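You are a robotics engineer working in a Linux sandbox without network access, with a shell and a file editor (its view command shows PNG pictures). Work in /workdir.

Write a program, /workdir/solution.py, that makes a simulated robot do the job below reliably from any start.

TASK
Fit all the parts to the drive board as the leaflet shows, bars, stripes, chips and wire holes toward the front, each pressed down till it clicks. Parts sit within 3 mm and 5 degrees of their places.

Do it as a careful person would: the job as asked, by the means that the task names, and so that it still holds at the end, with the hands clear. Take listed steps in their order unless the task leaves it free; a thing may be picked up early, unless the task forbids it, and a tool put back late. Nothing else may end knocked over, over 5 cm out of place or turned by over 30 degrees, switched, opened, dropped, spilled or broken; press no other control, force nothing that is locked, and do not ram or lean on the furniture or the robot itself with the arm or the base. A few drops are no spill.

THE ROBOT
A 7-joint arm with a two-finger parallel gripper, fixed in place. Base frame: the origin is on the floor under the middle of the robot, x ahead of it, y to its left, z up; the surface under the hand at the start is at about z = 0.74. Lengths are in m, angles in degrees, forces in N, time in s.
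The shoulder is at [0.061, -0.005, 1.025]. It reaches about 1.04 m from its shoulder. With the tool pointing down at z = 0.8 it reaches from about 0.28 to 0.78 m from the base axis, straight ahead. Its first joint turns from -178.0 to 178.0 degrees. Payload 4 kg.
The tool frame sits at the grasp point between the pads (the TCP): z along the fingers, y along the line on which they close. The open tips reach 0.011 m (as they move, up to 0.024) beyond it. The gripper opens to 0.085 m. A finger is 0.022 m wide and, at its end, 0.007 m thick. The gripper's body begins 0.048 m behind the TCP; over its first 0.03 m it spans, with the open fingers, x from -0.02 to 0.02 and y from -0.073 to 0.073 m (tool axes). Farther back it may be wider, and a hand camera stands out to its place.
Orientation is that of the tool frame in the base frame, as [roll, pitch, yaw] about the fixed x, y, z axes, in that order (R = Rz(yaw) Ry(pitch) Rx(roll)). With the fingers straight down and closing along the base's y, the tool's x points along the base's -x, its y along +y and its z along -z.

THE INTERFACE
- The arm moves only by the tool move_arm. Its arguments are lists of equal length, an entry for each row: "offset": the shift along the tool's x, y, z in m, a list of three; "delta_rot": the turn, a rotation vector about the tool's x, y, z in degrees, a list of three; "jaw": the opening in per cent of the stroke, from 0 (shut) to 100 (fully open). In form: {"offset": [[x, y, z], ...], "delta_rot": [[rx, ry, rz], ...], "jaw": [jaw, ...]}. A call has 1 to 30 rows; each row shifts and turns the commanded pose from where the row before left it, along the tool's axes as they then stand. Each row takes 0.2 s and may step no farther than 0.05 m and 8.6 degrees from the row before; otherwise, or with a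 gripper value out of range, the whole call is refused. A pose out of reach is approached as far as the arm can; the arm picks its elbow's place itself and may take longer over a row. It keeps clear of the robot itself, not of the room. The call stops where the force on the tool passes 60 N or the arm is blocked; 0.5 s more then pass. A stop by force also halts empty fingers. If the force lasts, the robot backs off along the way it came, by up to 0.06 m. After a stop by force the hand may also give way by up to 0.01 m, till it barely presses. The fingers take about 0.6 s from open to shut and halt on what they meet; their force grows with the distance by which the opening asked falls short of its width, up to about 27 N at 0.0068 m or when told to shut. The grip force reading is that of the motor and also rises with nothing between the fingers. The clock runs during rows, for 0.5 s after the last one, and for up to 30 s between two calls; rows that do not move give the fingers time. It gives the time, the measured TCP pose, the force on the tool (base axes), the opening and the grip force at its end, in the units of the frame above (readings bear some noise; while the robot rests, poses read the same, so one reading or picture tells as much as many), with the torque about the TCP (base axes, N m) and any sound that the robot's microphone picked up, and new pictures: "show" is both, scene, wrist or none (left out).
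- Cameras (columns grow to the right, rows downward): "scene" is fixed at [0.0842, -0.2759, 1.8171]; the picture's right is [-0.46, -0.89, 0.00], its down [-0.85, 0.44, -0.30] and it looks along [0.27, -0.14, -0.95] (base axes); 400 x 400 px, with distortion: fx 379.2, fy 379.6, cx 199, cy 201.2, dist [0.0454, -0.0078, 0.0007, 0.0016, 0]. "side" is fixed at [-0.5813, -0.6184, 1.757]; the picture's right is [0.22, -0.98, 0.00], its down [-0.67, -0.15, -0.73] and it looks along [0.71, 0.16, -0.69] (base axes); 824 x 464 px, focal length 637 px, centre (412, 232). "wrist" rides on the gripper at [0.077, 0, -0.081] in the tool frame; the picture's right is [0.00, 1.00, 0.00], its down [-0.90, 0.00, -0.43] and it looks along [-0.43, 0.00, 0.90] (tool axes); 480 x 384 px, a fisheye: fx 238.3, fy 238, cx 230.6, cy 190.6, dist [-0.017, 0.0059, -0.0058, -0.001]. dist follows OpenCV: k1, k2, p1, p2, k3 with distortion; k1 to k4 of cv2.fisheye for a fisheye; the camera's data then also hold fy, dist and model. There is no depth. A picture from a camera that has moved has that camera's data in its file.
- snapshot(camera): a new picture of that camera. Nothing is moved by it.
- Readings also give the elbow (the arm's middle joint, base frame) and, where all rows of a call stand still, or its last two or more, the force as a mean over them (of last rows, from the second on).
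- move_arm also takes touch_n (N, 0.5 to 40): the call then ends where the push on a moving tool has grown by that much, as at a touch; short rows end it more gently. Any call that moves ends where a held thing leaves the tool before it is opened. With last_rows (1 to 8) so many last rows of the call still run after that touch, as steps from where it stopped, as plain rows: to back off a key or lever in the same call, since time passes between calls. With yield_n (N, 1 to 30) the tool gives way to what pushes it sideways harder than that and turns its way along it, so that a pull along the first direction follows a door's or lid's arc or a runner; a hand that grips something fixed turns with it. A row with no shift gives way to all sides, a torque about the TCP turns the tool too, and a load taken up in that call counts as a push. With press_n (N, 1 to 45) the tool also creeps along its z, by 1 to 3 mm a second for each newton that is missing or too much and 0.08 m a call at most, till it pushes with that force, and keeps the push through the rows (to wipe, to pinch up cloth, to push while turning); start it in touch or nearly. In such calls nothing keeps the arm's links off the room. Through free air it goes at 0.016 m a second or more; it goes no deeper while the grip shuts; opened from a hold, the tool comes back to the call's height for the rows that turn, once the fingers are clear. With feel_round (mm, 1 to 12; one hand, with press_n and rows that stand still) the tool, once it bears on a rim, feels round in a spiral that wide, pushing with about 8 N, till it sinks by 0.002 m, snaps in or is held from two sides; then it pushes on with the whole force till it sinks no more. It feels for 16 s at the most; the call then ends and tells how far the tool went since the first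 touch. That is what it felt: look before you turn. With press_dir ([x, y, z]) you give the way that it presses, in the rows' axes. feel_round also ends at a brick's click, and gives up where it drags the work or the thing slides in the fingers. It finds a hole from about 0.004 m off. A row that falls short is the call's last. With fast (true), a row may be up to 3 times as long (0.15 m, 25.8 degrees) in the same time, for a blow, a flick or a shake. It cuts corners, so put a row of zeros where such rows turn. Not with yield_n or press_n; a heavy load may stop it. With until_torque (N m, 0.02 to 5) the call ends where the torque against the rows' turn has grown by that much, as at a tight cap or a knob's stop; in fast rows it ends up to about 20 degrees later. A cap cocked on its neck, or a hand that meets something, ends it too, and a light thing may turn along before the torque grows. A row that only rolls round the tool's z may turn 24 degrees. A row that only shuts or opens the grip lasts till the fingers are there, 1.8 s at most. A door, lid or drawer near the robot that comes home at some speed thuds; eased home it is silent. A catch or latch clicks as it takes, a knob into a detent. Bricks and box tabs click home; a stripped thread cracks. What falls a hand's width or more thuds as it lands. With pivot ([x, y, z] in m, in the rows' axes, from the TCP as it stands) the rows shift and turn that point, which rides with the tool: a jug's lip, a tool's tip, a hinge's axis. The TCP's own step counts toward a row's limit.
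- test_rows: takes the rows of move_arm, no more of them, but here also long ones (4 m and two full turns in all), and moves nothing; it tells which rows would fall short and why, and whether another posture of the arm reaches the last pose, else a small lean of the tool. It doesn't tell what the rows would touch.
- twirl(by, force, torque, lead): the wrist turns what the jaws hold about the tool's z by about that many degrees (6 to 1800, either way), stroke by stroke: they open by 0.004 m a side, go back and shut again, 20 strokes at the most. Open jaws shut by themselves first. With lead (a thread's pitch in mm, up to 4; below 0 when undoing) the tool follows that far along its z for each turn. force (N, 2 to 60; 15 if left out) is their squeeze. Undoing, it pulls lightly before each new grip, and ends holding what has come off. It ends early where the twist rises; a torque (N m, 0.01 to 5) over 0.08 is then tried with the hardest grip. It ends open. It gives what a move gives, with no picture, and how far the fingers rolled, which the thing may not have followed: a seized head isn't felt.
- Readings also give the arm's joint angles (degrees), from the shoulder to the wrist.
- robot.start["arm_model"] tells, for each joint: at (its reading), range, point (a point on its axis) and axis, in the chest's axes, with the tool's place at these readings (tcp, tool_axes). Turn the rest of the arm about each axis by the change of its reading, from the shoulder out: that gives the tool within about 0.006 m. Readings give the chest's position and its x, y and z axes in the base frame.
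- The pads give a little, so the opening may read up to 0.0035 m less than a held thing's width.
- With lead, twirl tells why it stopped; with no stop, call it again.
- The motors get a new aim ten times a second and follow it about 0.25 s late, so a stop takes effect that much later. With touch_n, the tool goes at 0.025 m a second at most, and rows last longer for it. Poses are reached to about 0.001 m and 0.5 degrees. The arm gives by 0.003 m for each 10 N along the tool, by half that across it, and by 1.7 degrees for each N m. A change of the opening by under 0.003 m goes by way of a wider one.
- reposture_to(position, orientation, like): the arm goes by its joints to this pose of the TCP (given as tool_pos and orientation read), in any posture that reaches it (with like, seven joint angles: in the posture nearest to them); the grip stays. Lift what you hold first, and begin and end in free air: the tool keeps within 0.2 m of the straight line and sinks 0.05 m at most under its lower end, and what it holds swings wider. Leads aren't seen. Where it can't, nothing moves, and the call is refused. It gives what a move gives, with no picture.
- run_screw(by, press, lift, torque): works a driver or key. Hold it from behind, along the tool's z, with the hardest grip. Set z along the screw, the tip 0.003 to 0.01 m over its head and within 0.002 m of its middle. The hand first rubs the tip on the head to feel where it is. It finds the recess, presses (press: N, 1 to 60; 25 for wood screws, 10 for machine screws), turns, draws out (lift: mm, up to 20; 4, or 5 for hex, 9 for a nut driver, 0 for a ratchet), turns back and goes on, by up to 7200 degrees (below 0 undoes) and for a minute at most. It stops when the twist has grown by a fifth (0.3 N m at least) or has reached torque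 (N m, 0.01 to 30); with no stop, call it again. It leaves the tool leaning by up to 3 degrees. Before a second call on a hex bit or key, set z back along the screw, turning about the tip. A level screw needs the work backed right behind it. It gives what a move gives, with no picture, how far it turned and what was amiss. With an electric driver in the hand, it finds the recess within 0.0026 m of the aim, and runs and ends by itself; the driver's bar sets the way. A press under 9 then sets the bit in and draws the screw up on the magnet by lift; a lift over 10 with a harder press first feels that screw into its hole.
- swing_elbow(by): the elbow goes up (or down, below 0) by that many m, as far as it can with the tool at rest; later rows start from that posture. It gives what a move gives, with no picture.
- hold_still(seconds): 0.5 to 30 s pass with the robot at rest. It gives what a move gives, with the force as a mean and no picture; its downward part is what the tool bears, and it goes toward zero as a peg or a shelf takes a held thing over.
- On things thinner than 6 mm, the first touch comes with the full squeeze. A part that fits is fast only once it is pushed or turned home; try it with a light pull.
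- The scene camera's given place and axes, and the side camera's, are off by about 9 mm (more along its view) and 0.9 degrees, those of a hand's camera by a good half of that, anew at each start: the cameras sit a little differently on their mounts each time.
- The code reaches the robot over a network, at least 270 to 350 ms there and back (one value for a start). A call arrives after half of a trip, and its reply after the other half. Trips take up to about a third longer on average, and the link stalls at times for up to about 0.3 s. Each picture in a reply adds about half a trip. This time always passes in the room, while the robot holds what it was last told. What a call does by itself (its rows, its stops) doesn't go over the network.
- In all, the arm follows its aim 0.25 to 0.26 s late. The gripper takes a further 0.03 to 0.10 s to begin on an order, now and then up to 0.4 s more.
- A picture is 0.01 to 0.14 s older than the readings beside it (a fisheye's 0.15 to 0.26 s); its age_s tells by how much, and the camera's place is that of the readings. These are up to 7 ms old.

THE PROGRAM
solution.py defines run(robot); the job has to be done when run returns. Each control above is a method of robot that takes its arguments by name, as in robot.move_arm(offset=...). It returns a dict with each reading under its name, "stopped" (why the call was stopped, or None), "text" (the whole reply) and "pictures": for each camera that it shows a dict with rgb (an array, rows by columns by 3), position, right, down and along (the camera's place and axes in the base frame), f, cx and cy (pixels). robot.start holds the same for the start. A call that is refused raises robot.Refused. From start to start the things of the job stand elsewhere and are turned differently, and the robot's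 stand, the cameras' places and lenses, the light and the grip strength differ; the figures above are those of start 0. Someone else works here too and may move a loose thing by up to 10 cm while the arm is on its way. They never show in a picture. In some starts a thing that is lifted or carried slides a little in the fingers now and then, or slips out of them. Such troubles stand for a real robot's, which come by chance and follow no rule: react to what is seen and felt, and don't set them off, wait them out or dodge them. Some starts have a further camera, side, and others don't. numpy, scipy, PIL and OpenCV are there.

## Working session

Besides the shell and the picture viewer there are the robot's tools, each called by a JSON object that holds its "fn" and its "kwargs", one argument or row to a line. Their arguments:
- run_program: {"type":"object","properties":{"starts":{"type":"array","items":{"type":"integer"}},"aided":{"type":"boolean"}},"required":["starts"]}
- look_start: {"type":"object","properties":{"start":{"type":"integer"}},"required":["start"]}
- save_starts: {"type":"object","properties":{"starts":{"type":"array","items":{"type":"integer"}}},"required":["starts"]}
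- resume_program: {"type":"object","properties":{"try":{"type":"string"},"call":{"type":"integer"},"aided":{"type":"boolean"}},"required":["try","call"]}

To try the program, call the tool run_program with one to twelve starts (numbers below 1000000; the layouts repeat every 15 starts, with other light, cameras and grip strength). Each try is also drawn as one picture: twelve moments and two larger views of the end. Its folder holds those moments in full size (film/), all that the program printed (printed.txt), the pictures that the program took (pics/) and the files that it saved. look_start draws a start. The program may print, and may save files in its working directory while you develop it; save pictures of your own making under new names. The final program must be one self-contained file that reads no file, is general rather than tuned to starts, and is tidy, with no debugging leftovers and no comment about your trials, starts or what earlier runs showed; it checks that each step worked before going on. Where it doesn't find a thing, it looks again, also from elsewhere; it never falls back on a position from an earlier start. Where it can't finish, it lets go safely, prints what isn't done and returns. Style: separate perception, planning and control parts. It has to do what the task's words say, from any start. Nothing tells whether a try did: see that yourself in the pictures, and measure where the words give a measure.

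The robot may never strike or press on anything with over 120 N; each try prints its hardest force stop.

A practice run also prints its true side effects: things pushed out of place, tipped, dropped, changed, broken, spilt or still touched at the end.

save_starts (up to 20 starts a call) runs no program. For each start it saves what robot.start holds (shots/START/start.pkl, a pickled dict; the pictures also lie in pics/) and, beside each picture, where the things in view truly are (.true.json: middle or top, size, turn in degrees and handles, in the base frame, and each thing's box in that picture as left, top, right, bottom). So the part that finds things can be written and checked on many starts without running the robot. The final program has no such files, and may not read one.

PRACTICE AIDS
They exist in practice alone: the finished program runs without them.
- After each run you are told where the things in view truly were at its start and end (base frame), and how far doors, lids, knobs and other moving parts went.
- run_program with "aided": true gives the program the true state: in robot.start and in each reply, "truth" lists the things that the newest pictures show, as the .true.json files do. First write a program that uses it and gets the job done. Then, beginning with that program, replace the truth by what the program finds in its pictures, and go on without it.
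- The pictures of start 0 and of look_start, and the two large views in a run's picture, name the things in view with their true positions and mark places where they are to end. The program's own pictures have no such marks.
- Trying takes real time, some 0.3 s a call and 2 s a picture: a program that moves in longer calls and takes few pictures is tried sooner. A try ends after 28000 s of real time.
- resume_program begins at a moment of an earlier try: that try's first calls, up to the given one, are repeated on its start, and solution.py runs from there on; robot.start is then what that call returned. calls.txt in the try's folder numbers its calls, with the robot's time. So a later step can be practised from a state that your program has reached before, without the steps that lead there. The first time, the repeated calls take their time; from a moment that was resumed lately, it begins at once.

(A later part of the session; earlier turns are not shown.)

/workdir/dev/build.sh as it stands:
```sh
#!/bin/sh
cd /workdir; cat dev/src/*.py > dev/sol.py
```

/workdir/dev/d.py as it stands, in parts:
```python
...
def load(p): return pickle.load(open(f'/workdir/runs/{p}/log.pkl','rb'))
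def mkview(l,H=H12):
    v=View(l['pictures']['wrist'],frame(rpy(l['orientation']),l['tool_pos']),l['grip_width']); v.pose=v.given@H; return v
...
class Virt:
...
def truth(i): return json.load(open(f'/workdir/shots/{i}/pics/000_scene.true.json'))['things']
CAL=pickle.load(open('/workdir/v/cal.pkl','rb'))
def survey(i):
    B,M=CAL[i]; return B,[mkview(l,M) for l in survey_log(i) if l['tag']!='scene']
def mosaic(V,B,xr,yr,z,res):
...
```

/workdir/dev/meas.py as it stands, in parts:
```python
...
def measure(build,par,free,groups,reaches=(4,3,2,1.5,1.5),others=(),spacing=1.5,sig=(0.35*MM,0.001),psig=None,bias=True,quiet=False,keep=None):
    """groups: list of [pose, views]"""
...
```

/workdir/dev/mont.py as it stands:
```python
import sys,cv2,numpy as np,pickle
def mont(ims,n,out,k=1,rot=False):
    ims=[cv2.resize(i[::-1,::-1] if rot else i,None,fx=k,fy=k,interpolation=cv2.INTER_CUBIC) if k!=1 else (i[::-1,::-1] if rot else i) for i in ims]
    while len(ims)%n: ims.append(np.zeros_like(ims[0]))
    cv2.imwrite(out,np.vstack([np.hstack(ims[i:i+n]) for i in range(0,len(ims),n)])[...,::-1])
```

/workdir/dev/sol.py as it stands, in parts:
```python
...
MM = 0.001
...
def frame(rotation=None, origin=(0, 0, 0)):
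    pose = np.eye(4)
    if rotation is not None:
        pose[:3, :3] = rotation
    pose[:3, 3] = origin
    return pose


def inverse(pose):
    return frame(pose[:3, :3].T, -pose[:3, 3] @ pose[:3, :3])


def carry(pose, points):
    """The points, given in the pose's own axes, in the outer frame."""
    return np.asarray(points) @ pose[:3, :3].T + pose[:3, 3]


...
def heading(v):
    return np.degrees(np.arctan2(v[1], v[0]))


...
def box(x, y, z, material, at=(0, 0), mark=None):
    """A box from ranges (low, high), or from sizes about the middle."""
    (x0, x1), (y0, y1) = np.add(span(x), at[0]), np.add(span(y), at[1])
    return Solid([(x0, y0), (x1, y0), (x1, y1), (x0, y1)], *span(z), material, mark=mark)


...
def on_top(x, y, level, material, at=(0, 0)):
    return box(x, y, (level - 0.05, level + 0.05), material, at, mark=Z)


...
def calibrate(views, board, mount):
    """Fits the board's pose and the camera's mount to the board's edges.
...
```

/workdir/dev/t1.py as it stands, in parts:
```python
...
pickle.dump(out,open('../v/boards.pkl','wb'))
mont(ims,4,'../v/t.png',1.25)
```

View /workdir/v/t.png

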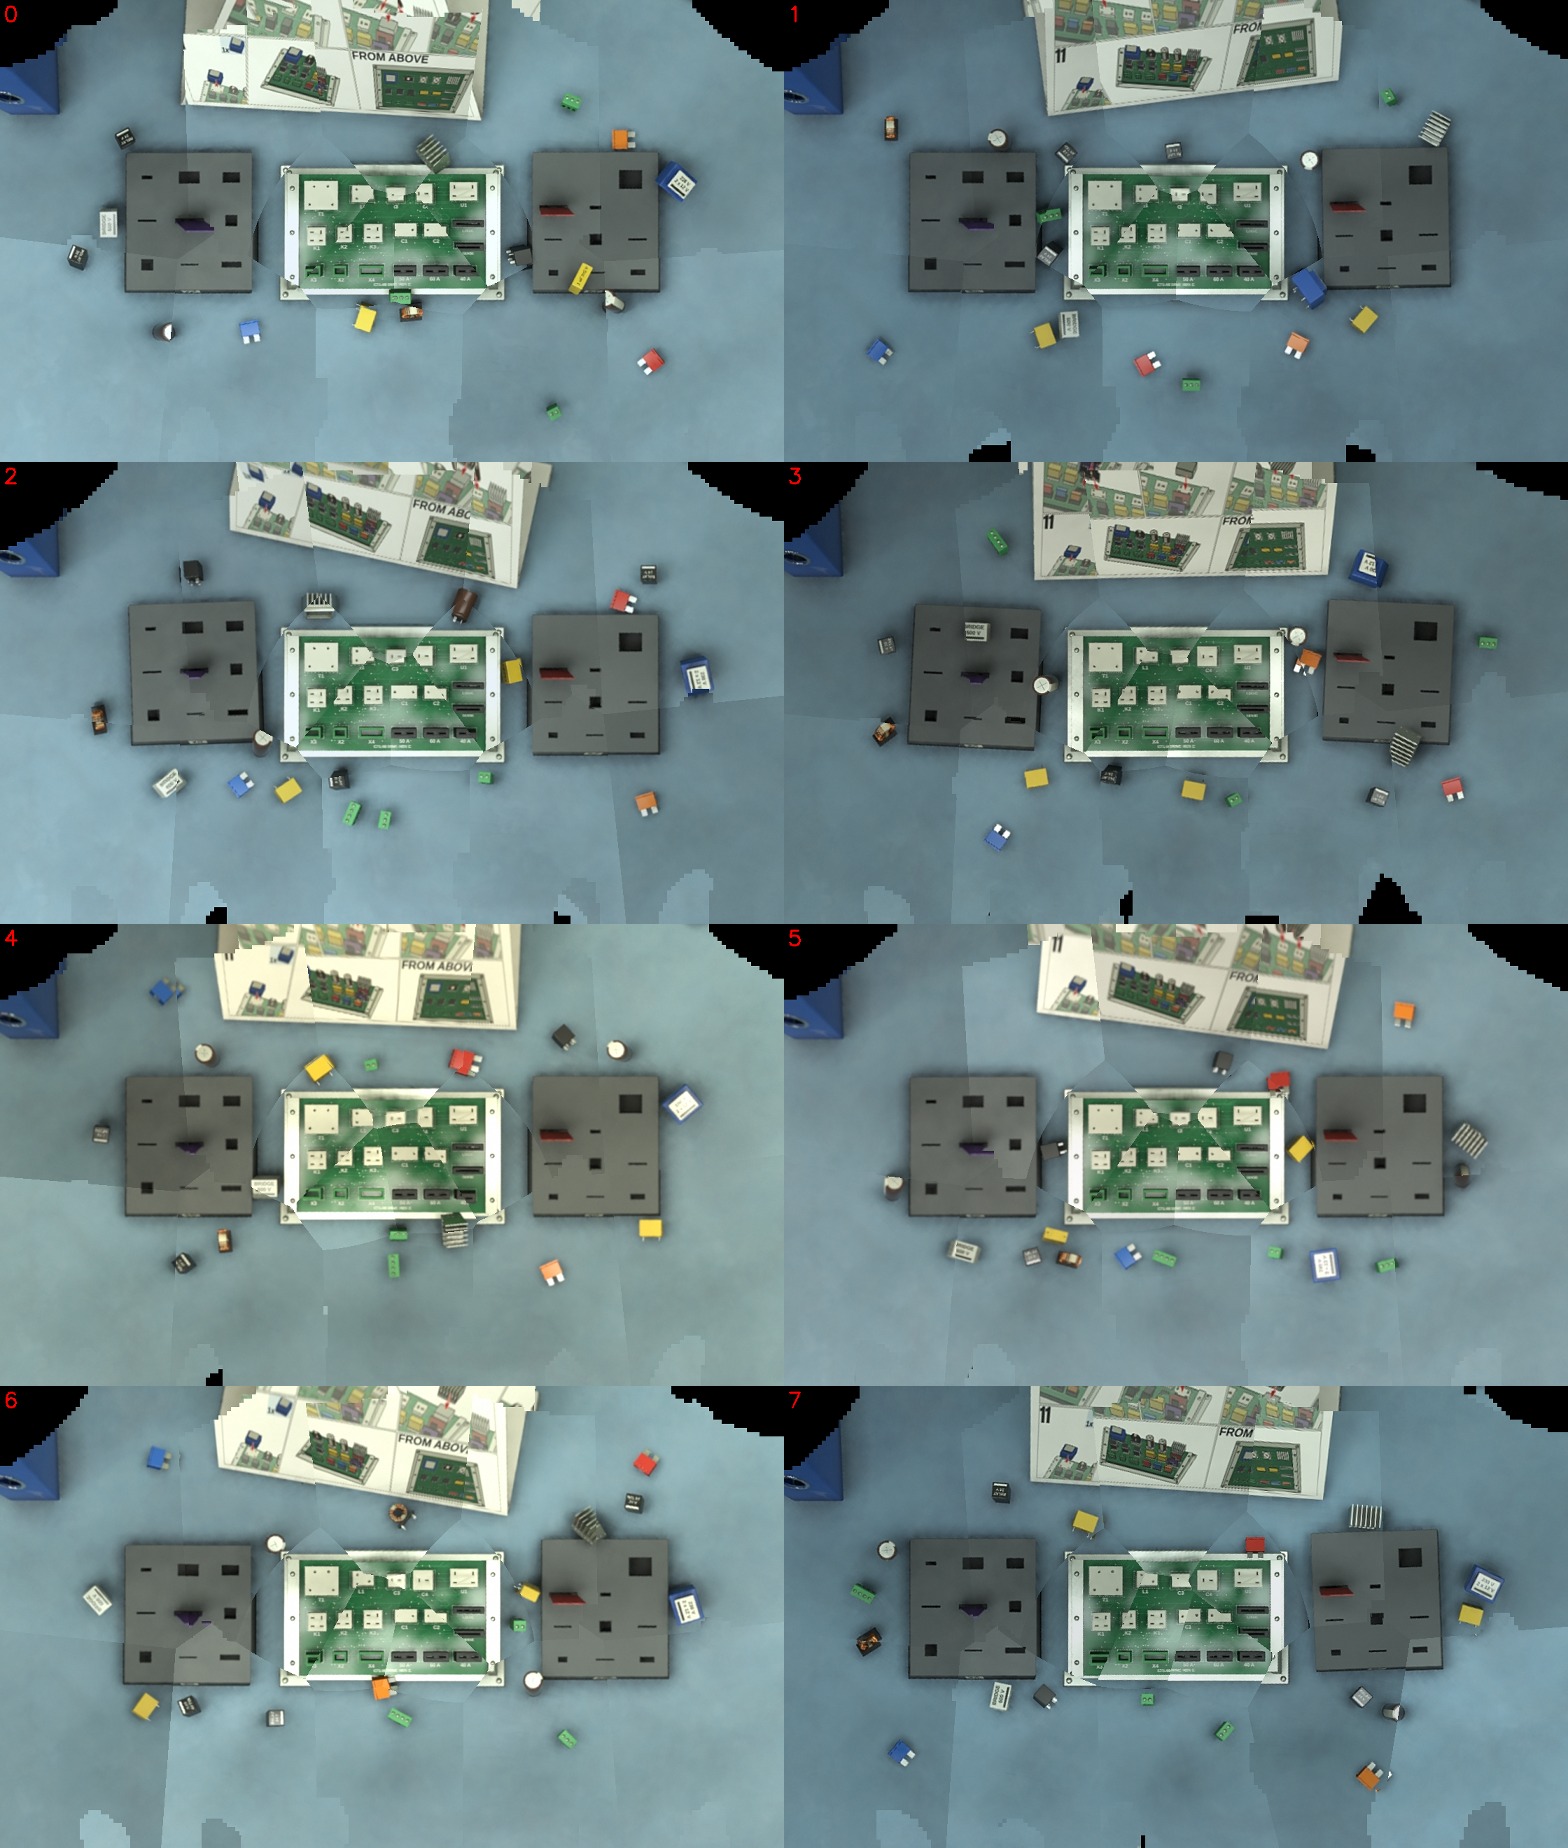

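View /workdir/v/t2.png

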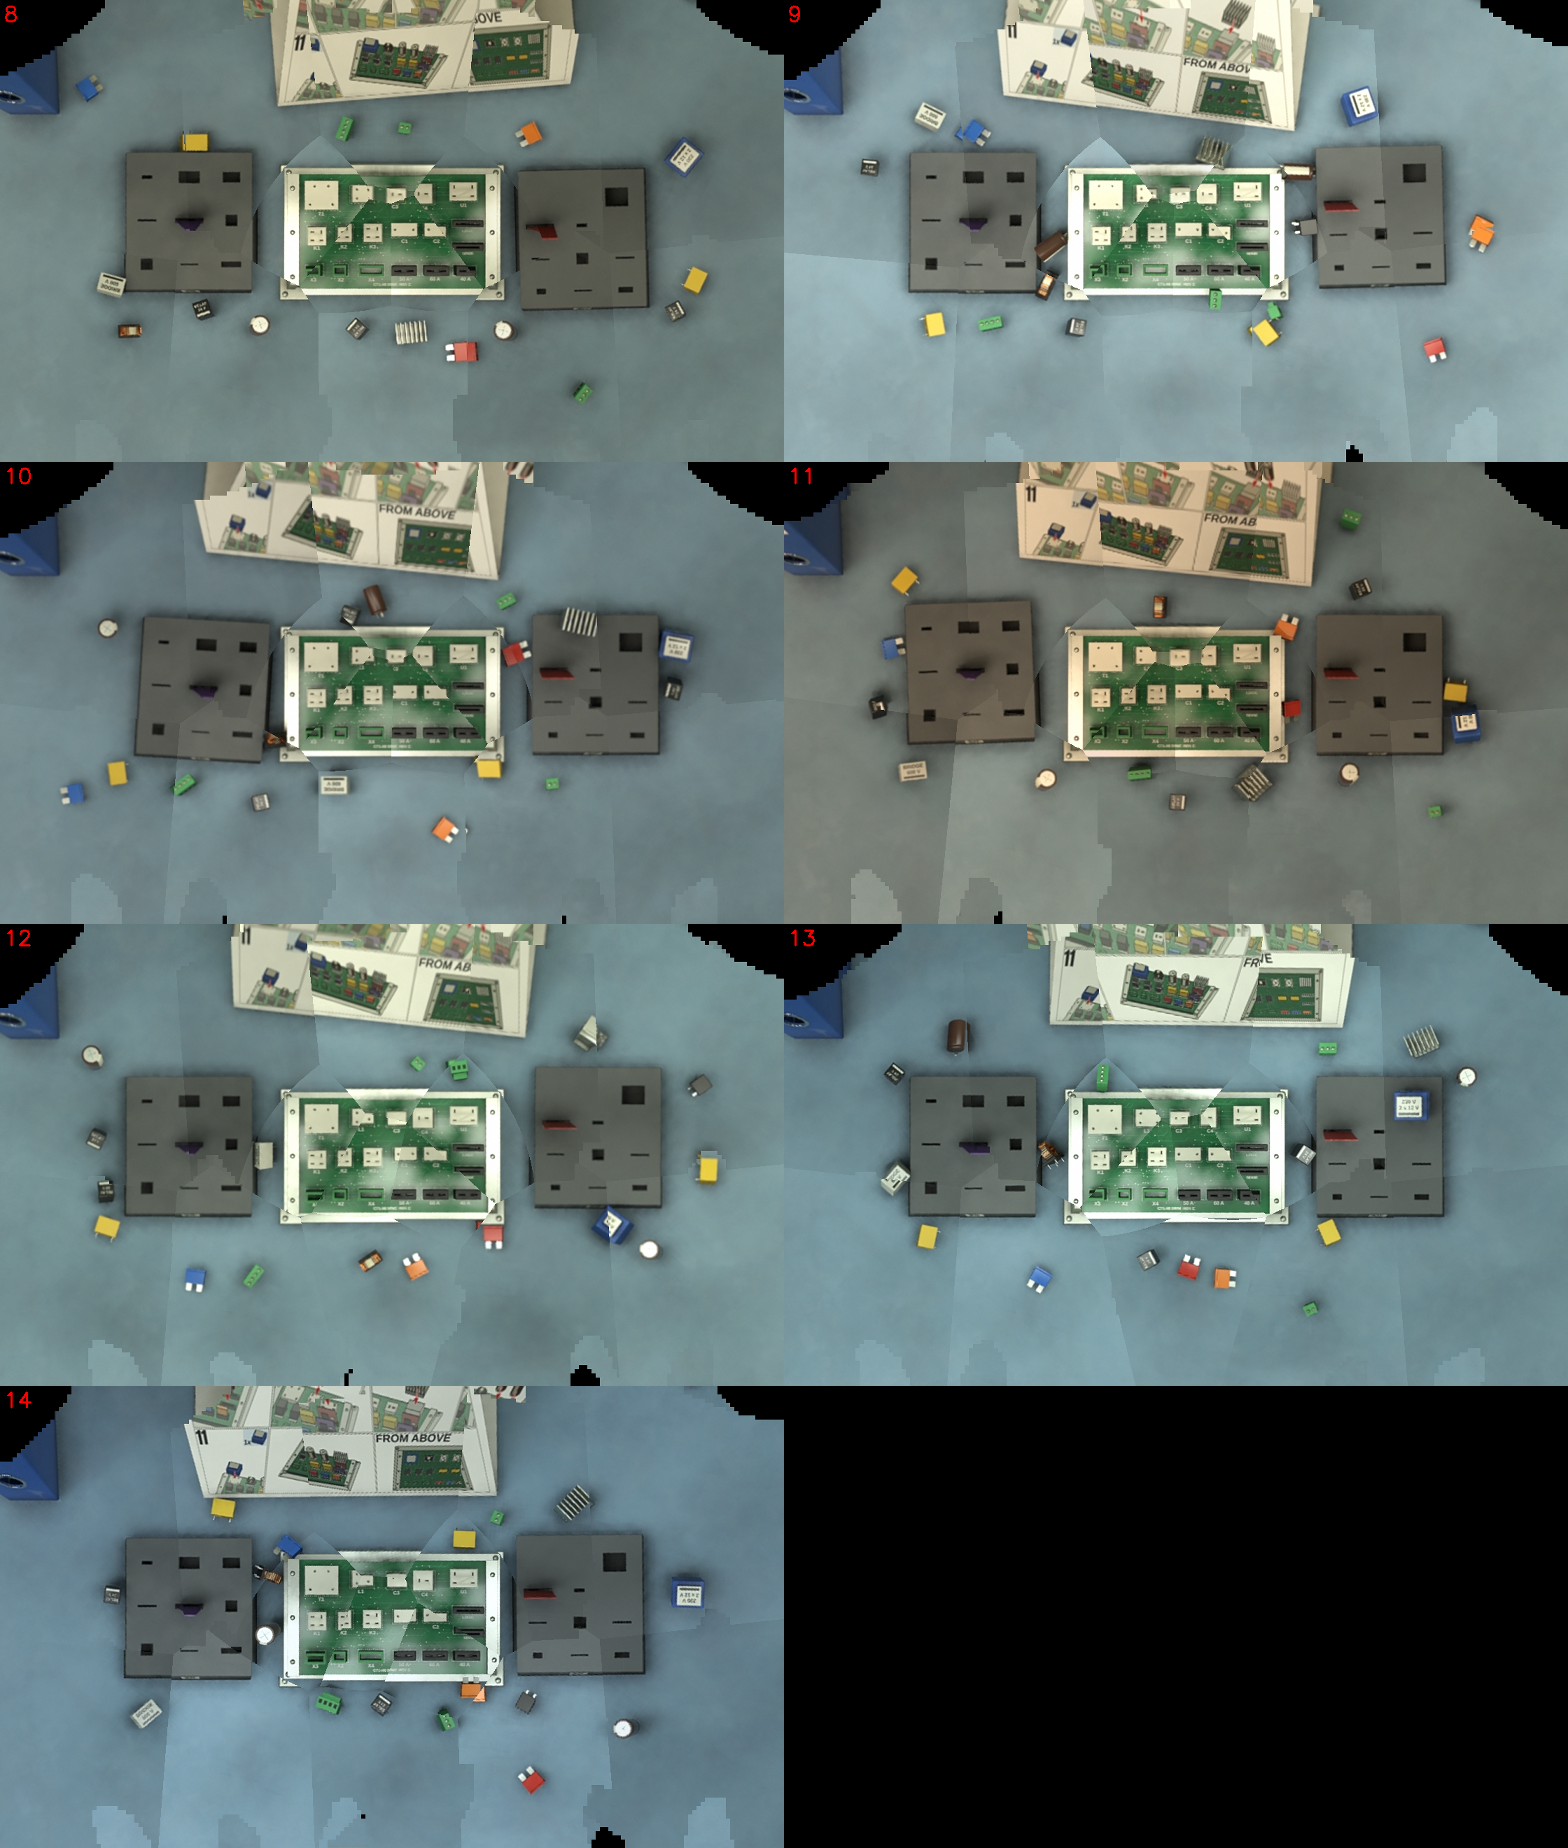

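```bash
cd /workdir/dev && cat meas.py && cat > t3.py <<'E'
from d import *
B,V=survey(4); ims=[]
for xr in((-400,-180),(180,400)):
    im=np.uint8(np.clip(mosaic(V[5:],B,xr,(-110,130),20,1/3)*1.6,0,255))
    for x in range(xr[0],xr[1],20): cv2.putText(im,str(x),((x-xr[0])*3,12),0,0.35,(255,255,0)); im[:6,(x-xr[0])*3]=255
    for y in range(-100,130,20): cv2.putText(im,str(y),(8,(130-y)*3),0,0.35,(255,255,0)); im[(130-y)*3,:6]=255
    ims.append(im)
mont(ims,2,'../v/t.png')
E
python t3.py
```

```text
from d import *
def bary(shape):
    out=[]
    P=shape.edges[0]; num=shape.edges[5]; D=shape.edges[1]
    for p,n,dd in zip(P,num,D):
        s=shape.solids[n]; best=None
        for i,j,*_ in s.edges:
            l=s.corners[j]-s.corners[i]; t=(p-s.corners[i])@l/(l@l); e=np.linalg.norm(s.corners[i]+t*l-p)
            if best is None or e<best[0]: best=(e,i,j,t)
        off=sum(len(q.corners) for q in shape.solids[:n])
        out.append((off+best[1],off+best[2],best[3]))
    out=np.array(out); return out[:,0].astype(int),out[:,1].astype(int),out[:,2:]
def corners(solids): return np.vstack([s.corners for s in solids])
def measure(build,par,free,groups,reaches=(4,3,2,1.5,1.5),others=(),spacing=1.5,sig=(0.35*MM,0.001),psig=None,bias=True,quiet=False,keep=None):
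    """groups: list of [pose, views]"""
    par=dict(par); nf=len(free); ng=len(groups); nv=sum(len(g[1]) for g in groups); b=0.0
    dv=np.zeros((nv,6)); base=[v.pose.copy() for g in groups for v in g[1]]
    for reach in reaches:
        sh=Shape(build(par),spacing); I,J,T=bary(sh); c0=corners(sh.solids); dP=[]
        for k in free:
            c=corners(build({**par,k:par[k]+0.01}))-c0; dP.append((c[I]*(1-T)+c[J]*T)/0.01)
        dP=np.array(dP).reshape(nf,len(I),3); N=nf+1+6*ng+6*nv; A=[];r=[];Ms=[];vi=0
        for gi,(pose,views) in enumerate(groups):
            for v in views:
                seen=visible_edges(v,sh,pose,others)
                if keep is not None: k=keep(sh,seen[0]); seen=(seen[0][k],seen[1][k])
                m=match_edges(v,sh,pose,reach,seen); a=np.zeros((len(m.offset),N))
                a[:,:nf]=np.einsum('kni,ni->nk',dP[:,m.index],m.across@pose[:3,:3])
                if len(m.offset) and bias:
                    g=[v.sample(v.project(m.points+m.across*(m.offset+s*1.5*m.pixel)[:,None])[:,None]).mean(-1)[:,0] for s in(-1,1)]
                    a[:,nf]=m.pixel*(g[0]-g[1])/(g[0]+g[1]+1)
                a[:,nf+1+6*gi:nf+7+6*gi]=m.rows(pose[:3,3]); a[:,nf+1+6*ng+6*vi:][:,:6]=-m.rows(v.eye)
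                A.append(a);r.append(m.offset);Ms.append(m);vi+=1
        A=np.vstack(A); r=np.concatenate(r); px=np.concatenate([m.pixel for m in Ms]); st=np.concatenate([m.strength for m in Ms])
        pri=np.r_[np.full(nf,1/2.**2),1,np.tile([1/.005**2]*3+[1/.1**2]*3,ng) if psig is None else np.tile(1/np.array(psig)**2,ng),np.tile([1/sig[0]**2]*3+[1/sig[1]**2]*3,nv)]
        x=np.zeros(N); x0=np.r_[np.zeros(nf+1+6*ng),-dv.ravel()]
        for sc in (reach,reach/2,max(reach/3,0.7),max(reach/3,0.7)):
            w=st/(1+((r-A@x)/px/sc)**2)**2/(0.5*px)**2
            Hh=A.T@(A*w[:,None])+np.diag(pri); x=np.linalg.solve(Hh,A.T@(w*r)+pri*x0)
        for k,dx in zip(free,x): par[k]+=dx
        for gi,g in enumerate(groups): g[0]=nudged(g[0],x[nf+1+6*gi:][:6],g[0][:3,3])
        dv+=x[nf+1+6*ng:].reshape(-1,6)
        for v,p,d_ in zip([v for g in groups for v in g[1]],base,dv): v.pose=nudged(p,d_,p[:3,3])
    sd=np.sqrt(np.diag(np.linalg.inv(Hh)))
    if not quiet:
        print('rms px %.2f n %d bias %.2f'%(1.48*np.median(abs((r-A@x)/px)[st>0.5]),(st>0.5).sum(),x[nf]),' '.join(f'{k}={par[k]:.2f}'+('' if s<0.15 else f'(±{s:.1f})') for k,s in zip(free,sd)))
    return par,Shape(build(par),spacing)
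def overlay(name,sh,groups,half=0.03,n=5,size=384):
    mont([Virt(v,carry(p,sh.middle),half,size).shape(sh,p).im for p,vs in groups for v in vs],n,f'/workdir/v/{name}.png')
```

View /workdir/v/t.png

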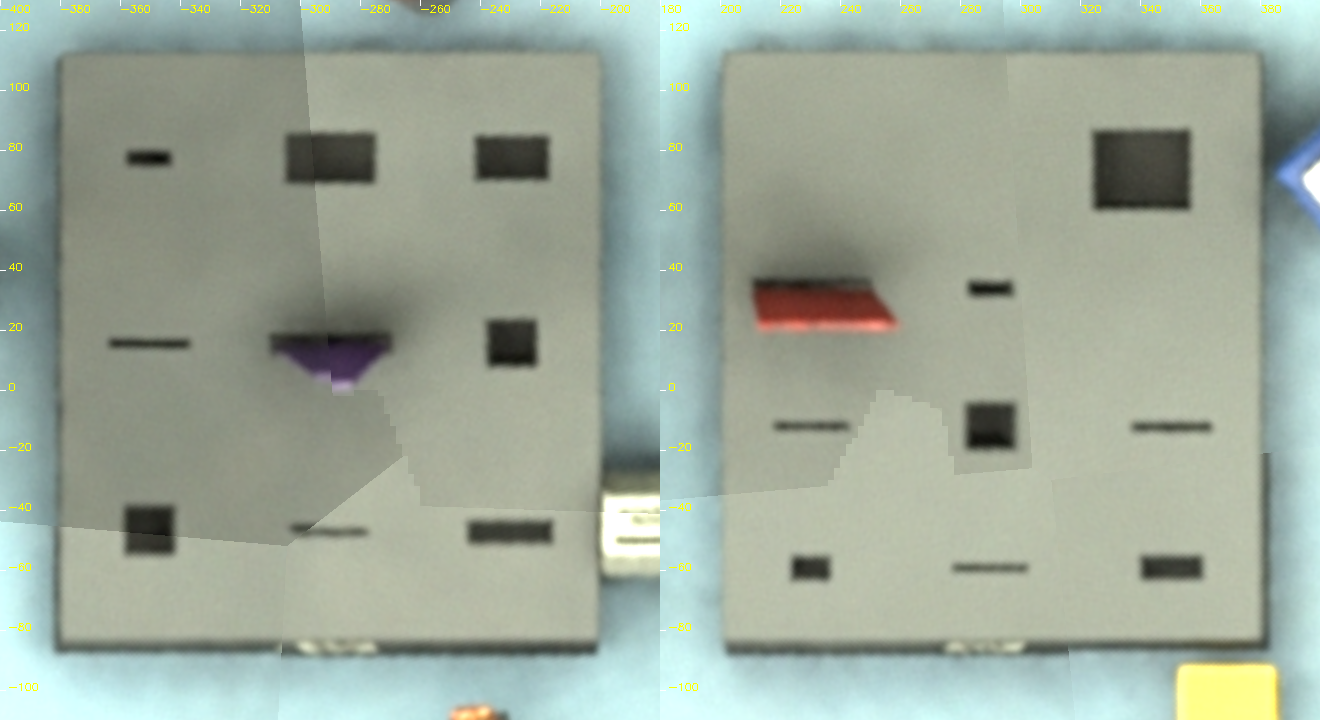

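```bash
cd /workdir/dev && cat > m5.py <<'E'
from meas import *
L=[(-60,62,14,4.5),(0,62,30,16.5),(60,62,25,15),(-60,0,26,2.5),(60,0,17,15.5),(-60,-62,17,15.5),(0,-62,25,2),(60,-62,28,7.5)]
R=[(50,59,32,26),(0,19,14,4.5),(-60,-27,25,2),(0,-27,17,15.5),(60,-27,26,2.5),(-60,-74,13,7.5),(0,-74,25,2),(60,-74,20,7.5)]
for P,x0,lay in((L,-290,(4,5,7,12,13)),(R,290,(4,2,11,5))):
    par=dict(W=180,D=196,H=20)
    for k,p in enumerate(P): par.update({f'x{k}':p[0],f'y{k}':p[1],f'w{k}':p[2],f'd{k}':p[3]})
    build=lambda q:[box(q['W'],q['D'],(0,q['H']),'foam')]+[on_top(q[f'w{k}'],q[f'd{k}'],q['H'],'black',(q[f'x{k}'],q[f'y{k}'])) for k in range(len(P))]
    G=[]
    for i in lay:
        B,V=survey(i); p=B@frame(None,(x0*MM,.015,0)); G.append([p,[v for v in V if np.linalg.norm(v.eye-p[:3,3])<0.42]])
    measure(build,par,list(par),G,reaches=(3,2,1.5,1.5),psig=(.005,.005,1e-5,1e-5,1e-5,.05),spacing=2.5)
    for i,g in zip(lay,G): q=inverse(CAL[i][0])@g[0]; print(q[:3,3]*1000,heading(q[:3,0]))
E
python m5.py
```

```text
rms px 0.21 n 16737 bias 0.39 W=179.47 D=195.55 H=17.75 x0=-60.16 y0=62.52 w0=15.65(±0.2) d0=5.32 x1=-0.06 y1=62.53 w1=29.39 d1=17.37 x2=60.13 y2=62.50 w2=25.09 d2=15.14 x3=-60.35(±0.2) y3=0.22 w3=27.59(±0.3) d3=3.50 x4=60.11 y4=0.24 w4=17.33 d4=16.39 x5=-60.09 y5=-61.92 w5=17.33 d5=16.32 x6=-0.02 y6=-61.94 w6=25.62(±0.2) d6=3.17 x7=60.12 y7=-61.94 w7=28.88 d7=8.32
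[-290.255   14.713    0.   ] 0.02525962029970746
[-290.191   14.261   -0.003] 0.02471785168911636
[-290.621   14.807    0.014] 0.017669999282411704
[-290.258   14.811    0.006] 0.002720972836966746
[-290.301   14.852    0.004] -0.01756988861912049
rms px 0.20 n 13550 bias 0.67 W=179.55 D=195.50 H=17.70 x0=50.46 y0=58.56 w0=33.49 d0=27.51 x1=0.24 y1=18.34 w1=15.65(±0.2) d1=5.64 x2=-59.91 y2=-27.81 w2=25.73(±0.2) d2=3.43 x3=0.23 y3=-27.85 w3=17.54 d3=16.65 x4=60.36 y4=-27.80 w4=27.87(±0.3) d4=3.89 x5=-59.98 y5=-73.97 w5=13.82 d5=8.65 x6=0.28 y6=-73.90 w6=25.78(±0.3) d6=3.48 x7=60.35 y7=-73.90 w7=21.72(±0.2) d7=8.63
[290.162  14.855   0.006] 0.025271040478247672
[289.826  14.451   0.005] 0.0319537173918469
[289.984  14.456   0.002] -0.014433742975281195
[290.24   14.878  -0.   ] 0.04238642085706004
```

```bash
cd /workdir/dev && python - <<'E'
from d import *
print(json.dumps(truth(4)[:3]))
print([t['name'] for t in truth(4)])
for i in range(15):
    B=CAL[i][0]
    print(i,end=' ')
    for t in truth(i):
        if 'card' in t['name']:
            k=[k for k in t if k in('middle','top')][0]
            print(t['name'],carry(inverse(B),t[k])*1000,t.get('size'),t.get('turn'),end=' ')
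    print()
E
python - <<'E'
import sys; sys.path.insert(0,'/workdir/dev')
from d import *
S=pickle.load(open('/workdir/shots/4/start.pkl','rb'))
ims=[]
for i in (4,12):
    S=pickle.load(open(f'/workdir/shots/{i}/start.pkl','rb'))
    ims.append(np.uint8(S['pictures']['scene']['rgb']))
mont(ims,2,'/workdir/v/t.png',1.8)
E
```

```text
[{"name": "film capacitor", "centre": [0.087, -0.621, 0.747], "size": [0.032, 0.015, 0.031], "yaw": -135.0, "tilt": 90, "foot_top_z": [0.74, 0.755], "box": [306, 130, 320, 143]}, {"name": "film capacitor", "centre": [0.583, -0.452, 0.747], "size": [0.032, 0.015, 0.031], "yaw": -99.0, "tilt": 90, "foot_top_z": [0.74, 0.755], "box": [138, 127, 151, 141]}, {"name": "red fuse", "centre": [0.444, -0.607, 0.744], "size": [0.029, 0.009, 0.033], "yaw": 119.0, "tilt": 88, "foot_top_z": [0.739, 0.749], "box": [198, 101, 210, 111]}]
['film capacitor', 'film capacitor', 'red fuse', 'blue fuse', 'orange fuse', 'three-way connector', 'two-way connector', 'four-way connector', 'cube relay', 'cube relay', 'cube relay', 'red card', 'purple card', 'ring inductor', 'power module', 'round capacitor']
0 Traceback (most recent call last):
  File "<stdin>", line 9, in <module>
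IndexError: list index out of range
```

View /workdir/v/t.png

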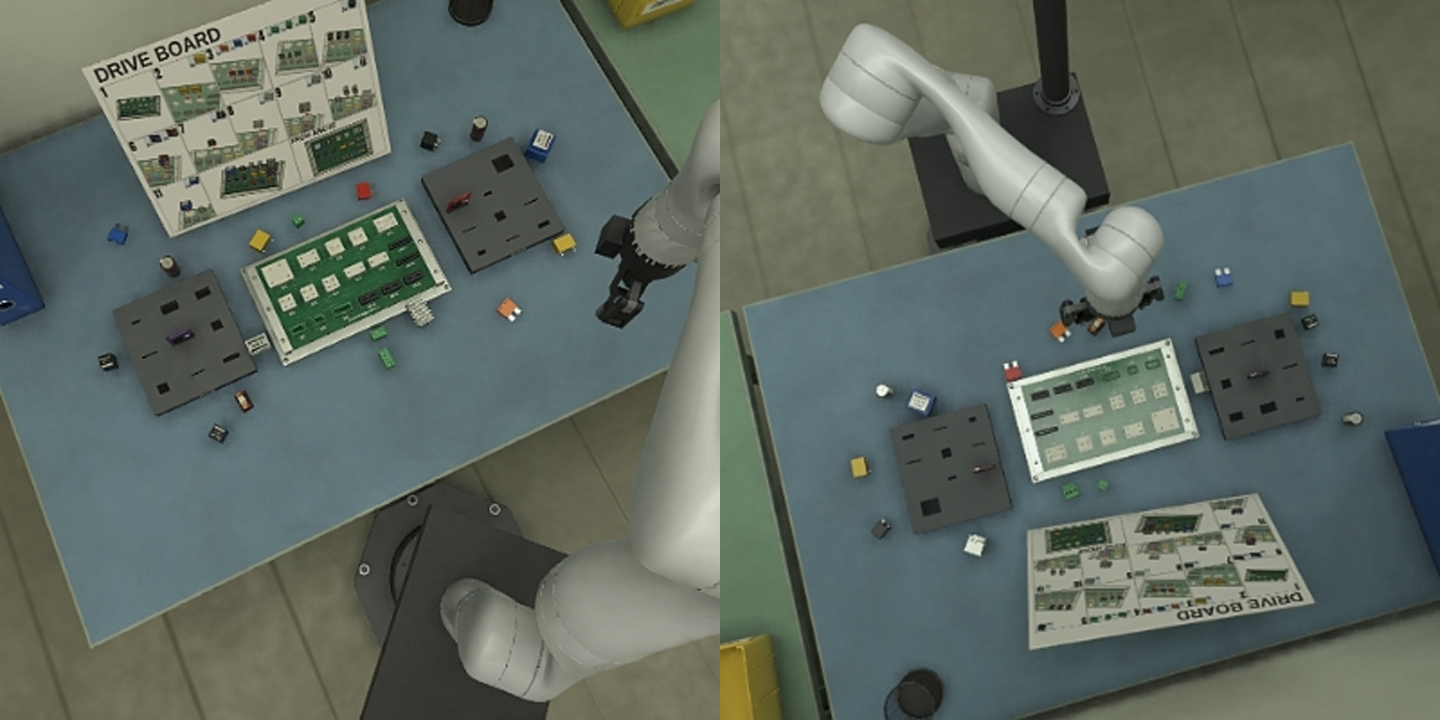

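```bash
cd /workdir
cd dev; cat m3.py | head -60; python - <<'E'
from d import *
L=load('006_start12'); print([l.get('tag') for l in L])
for t in truth(12): print(t['name'],t['centre'],t['size'],t['yaw'],t.get('tilt'),t['foot_top_z'])
E
```

```text
from meas import *
L=load('006_start12')
def VV(t): return [mkview(l) for l in L if l['tag']==t]
def P(c,yaw,rx=0,ry=0,mid=(0,0,0)):
    R=turn(Z,yaw)@turn(X,rx)@turn(Y,ry); return frame(R,np.array(c)-R@np.array(mid)*MM)
def dec(x,y,z,at=(0,0)): return box(x,y,(z-.02,z+.02),'m',at,Z)
def fdec(x,y,z,at=(0,0)): return box(x,(y-.02,y+.02),z,'m',at,-Y)
ims=[]
def do(name,build,par,groups,half=0.028,fix='',**k):
    print(name,end=' ')
    measure(build,par,[],groups,reaches=(8,6,4),quiet=True)
    par,sh=measure(build,par,[q for q in par if q not in fix.split()],groups,reaches=(3,3,2,2,1.5,1.5),spacing=1.0,**k)
    for p,vs in groups:
        print('   zmin %.2f'%((carry(p,sh.corners)[:,2].min()-0.74)*1000),'axis z',p[2,:3])
    sh=Shape(sh.solids,1.5)
    r=[Virt(v,carry(p,sh.middle),half).shape(sh,p).im for p,vs in groups for v in vs][-5:]; ims.extend(r+[r[0]*0]*(5-len(r)))
w=sys.argv[1]
if w=='a':
  do('film',lambda p:[box(p['w'],p['d'],(0,p['h']),'a')]+[rod(p['r'],(-p['l'],0),'a',(s*p['px'],0),sides=8) for s in(-1,1)],dict(w=32,d=15,h=24,r=.8,l=7,px=12),[[P((.54,-.359,.747),-3,90,0,(0,0,8.5)),VV('film')]])
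  do('fuse',lambda p:[box(p['w'],p['d'],(0,p['h']-p['t']),'a'),box(p['lw'],p['ld'],(p['h']-p['t'],p['h']),'a')]+[box(p['bw'],1,(-p['l'],0),'a',(s*p['px'],0)) for s in(-1,1)],dict(w=28,d=8,h=22,t=2.5,lw=29,ld=9,bw=8,l=11,px=8),[[P((.397,.055,.744),-63,88,0,(0,0,5.5)),VV('fuse')]])
  do('relay',lambda p:[box(p['w'],p['w'],(0,p['h']),'a'),dec(p['bw'],p['bd'],p['h'],(0,p['by']))]+[box(*((p['pw'],.8) if (a,b)!=(1,1) else (.8,p['pw'])),(-p['l'],0),'a',(a*p['px'],b*p['py'])) for a in(-1,1) for b in(-1,1)],dict(w=22,h=24,bw=19,bd=3,by=-8,pw=4,l=7,px=6,py=5.5),[[P((.657,-.348,.751),125,90,0,(0,0,8.5)),VV('relayL')],[P((.505,.499,.756),95,0,0,(0,0,8.5)),VV('relay')]])
  do('power',lambda p:[box(p['w'],p['d'],(0,p['h']),'a'),dec(p['bw'],p['bd'],p['h'],(0,p['by']))]+[box(*((p['pw'],.8) if b<0 else (.8,p['pw'])),(-p['l'],0),'a',(a*12,b*6)) for a in(-1,1) for b in(-1,1)],dict(w=36,d=24,h=18,bw=30,bd=3,by=-9,pw=4,l=7),[[P((.558,.273,.753),180,51,0,(0,0,5.5)),VV('power')]])
if w=='b':
  def conn(n):
    def f(p):
        xs=(np.arange(n)-(n-1)/2)*7.62; W=n*7.62+p['w']
        return [box(W,p['d'],(0,p['h']),'a'),box(W-p['tw'],p['td'],(-p['l'],0),'a',(0,p['ty']))]+[fdec(p['hw'],-p['d']/2,(p['h0'],p['h1']),(x,0)) for x in xs]+[rod(p['r'],(p['h'],p['h']+p['sh']),'a',(x,p['sy']),sides=12,mark=Z) for x in xs]
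    return f
  c=dict(w=2,d=15,h=16,tw=4,td=8,l=8,ty=0,hw=4.5,h0=4,h1=9,r=2.5,sh=.5,sy=1)
  do('x4',conn(4),c,[[P((.385,.289,.752),143,0,0,(0,0,4.5)),VV('x4')]])
  do('x3',conn(3),c,[[P((.683,-.005,.747),-82,-90,0,(0,0,4.5)),VV('x3')]])
  do('rcap',lambda p:[rod(p['r'],(0,p['h']),'a',sides=32),rod(p['tr'],(p['h'],p['h']+.05),'a',mark=Z),box(p['sw'],(-p['sy'],-p['s0']),(p['z0'],p['z1']),'a')],dict(r=12.5,h=40,tr=10.5,sw=11,sy=12.7,s0=10.5,z0=1,z1=40.2),[[P((.420,-.283,.767),int(sys.argv[2]),0,0,(0,0,20)),VV('rcap')]],.035)
  do('trafo',lambda p:[box(p['w'],p['d'],(0,p['h']),'a'),box(p['tw'],p['td'],(p['h'],p['H']),'a'),dec(p['bw'],p['bd'],p['H'],(0,p['by']))],dict(w=42,d=36,h=26,tw=32,td=26,H=32,bw=26,bd=3.5,by=-9),[[P((.456,-.2256,.763),int(sys.argv[3]),0,0,(0,0,16)),VV('trafo')]],.04)
if w=='c':
  do('card',lambda p:[box(p['w'],p['d'],(0,p['h']),'a'),box((p['c0'],p['c1']),(-p['ct'],0),(p['cz0'],p['cz1']),'a'),box((p['x0'],p['x1']),(-p['xt'],0),(p['xz0'],p['xz1']),'a')],dict(w=40,d=1.6,h=40,c0=-13,c1=2,ct=2.5,cz0=10,cz1=24,x0=6,x1=16,xt=4,xz0=12,xz1=16),[[P((.605,-.144,.778),-90,0,0,(0,0,20)),VV('card')]],.035)
  do('ind',lambda p:[box(p['w'],p['d'],(0,p['h']),'a'),rod(p['r'],p['t'],'a',(p['z'],0),axis=1)],dict(w=32,d=20,h=3,r=14.5,t=13,z=17.5),[[P((.406,.121,.759),125,0,0,(0,0,12.5)),VV('ind')]],.03)
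  do('sink',lambda p:[box(p['w'],p['d'],(0,p['h']),'a')],dict(w=40,d=28,h=28),[[P((.727,-.195,.76),int(sys.argv[2]),0,90,(0,0,14)),VV('sink')]],.04)
mont(ims,5,'/workdir/v/t.png')
['rcap', 'trafo', 'film', 'relayL', 'sink', 'card', 'fuse', 'ind', 'x4', 'relay', 'power', 'x3', 'x3', 'power', 'relay', 'x4', 'ind', 'fuse', 'card', 'sink', 'relayL', 'film', 'trafo', 'rcap', 'rcap', 'trafo', 'film', 'card', 'fuse', 'ind', 'x4', 'power', 'x3', 'power', 'relay', 'x4', 'ind', 'fuse', 'card', 'sink', 'relayL', 'film', 'trafo', 'rcap', 'rcap', 'trafo', 'film', 'card', 'fuse', 'ind', 'x4', 'relay', 'power']
film capacitor [0.54, -0.359, 0.747] [0.032, 0.015, 0.031] -3.0 90 [0.74, 0.755]
film capacitor [0.454, 0.498, 0.747] [0.032, 0.015, 0.031] 72.0 90 [0.74, 0.755]
red fuse [0.443, -0.051, 0.744] [0.029, 0.009, 0.033] 90.0 88 [0.739, 0.749]
blue fuse [0.379, 0.376, 0.744] [0.029, 0.009, 0.033] 82.0 88 [0.739, 0.749]
orange fuse [0.397, 0.055, 0.744] [0.029, 0.009, 0.033] -63.0 88 [0.739, 0.749]
three-way connector [0.683, -0.005, 0.747] [0.025, 0.015, 0.025] -82.0 90 [0.74, 0.755]
two-way connector [0.689, 0.054, 0.752] [0.017, 0.015, 0.025] -131.0 0 [0.74, 0.765]
four-way connector [0.385, 0.289, 0.752] [0.032, 0.015, 0.025] 143.0 0 [0.74, 0.765]
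cube relay [0.505, 0.499, 0.756] [0.022, 0.022, 0.031] 95.0 0 [0.74, 0.771]
cube relay [0.657, -0.348, 0.751] [0.022, 0.022, 0.031] 125.0 90 [0.74, 0.762]
cube relay [0.582, 0.512, 0.756] [0.022, 0.022, 0.031] -116.0 0 [0.74, 0.771]
red card [0.605, -0.144, 0.774] [0.04, 0.007, 0.047] -90.0 0 [0.751, 0.798]
purple card [0.573, 0.38, 0.774] [0.04, 0.007, 0.047] -90.0 0 [0.751, 0.798]
ring inductor [0.406, 0.121, 0.759] [0.032, 0.02, 0.039] 125.0 0 [0.74, 0.779]
power module [0.558, 0.273, 0.753] [0.036, 0.024, 0.025] 180.0 51 [0.736, 0.77]
round capacitor [0.694, 0.516, 0.764] [0.025, 0.025, 0.047] -22.0 0 [0.74, 0.787]
```

```bash
cd /workdir/dev; cat > t3.py <<'E'
from d import *
L=load('006_start12')
P=dict(rcap=(.420,-.283,.767),trafo=(.456,-.2256,.76),sink=(.727,-.195,.76),card=(.605,-.144,.778),fuse=(.397,.055,.744),ind=(.406,.121,.759),relay=(.505,.499,.756),x4=(.385,.289,.752))
ims=[]
for k in ('rcap','trafo','sink','card','ind','relay'):
    vs=[mkview(l) for l in L if l['tag']==k]; r=[Virt(v,np.array(P[k]),0.033,280).im for v in vs][:5]; ims+=r+[r[0]*0]*(5-len(r))
mont(ims,5,'../v/t.png')
E
python t3.py
```

```text
(no output)
```

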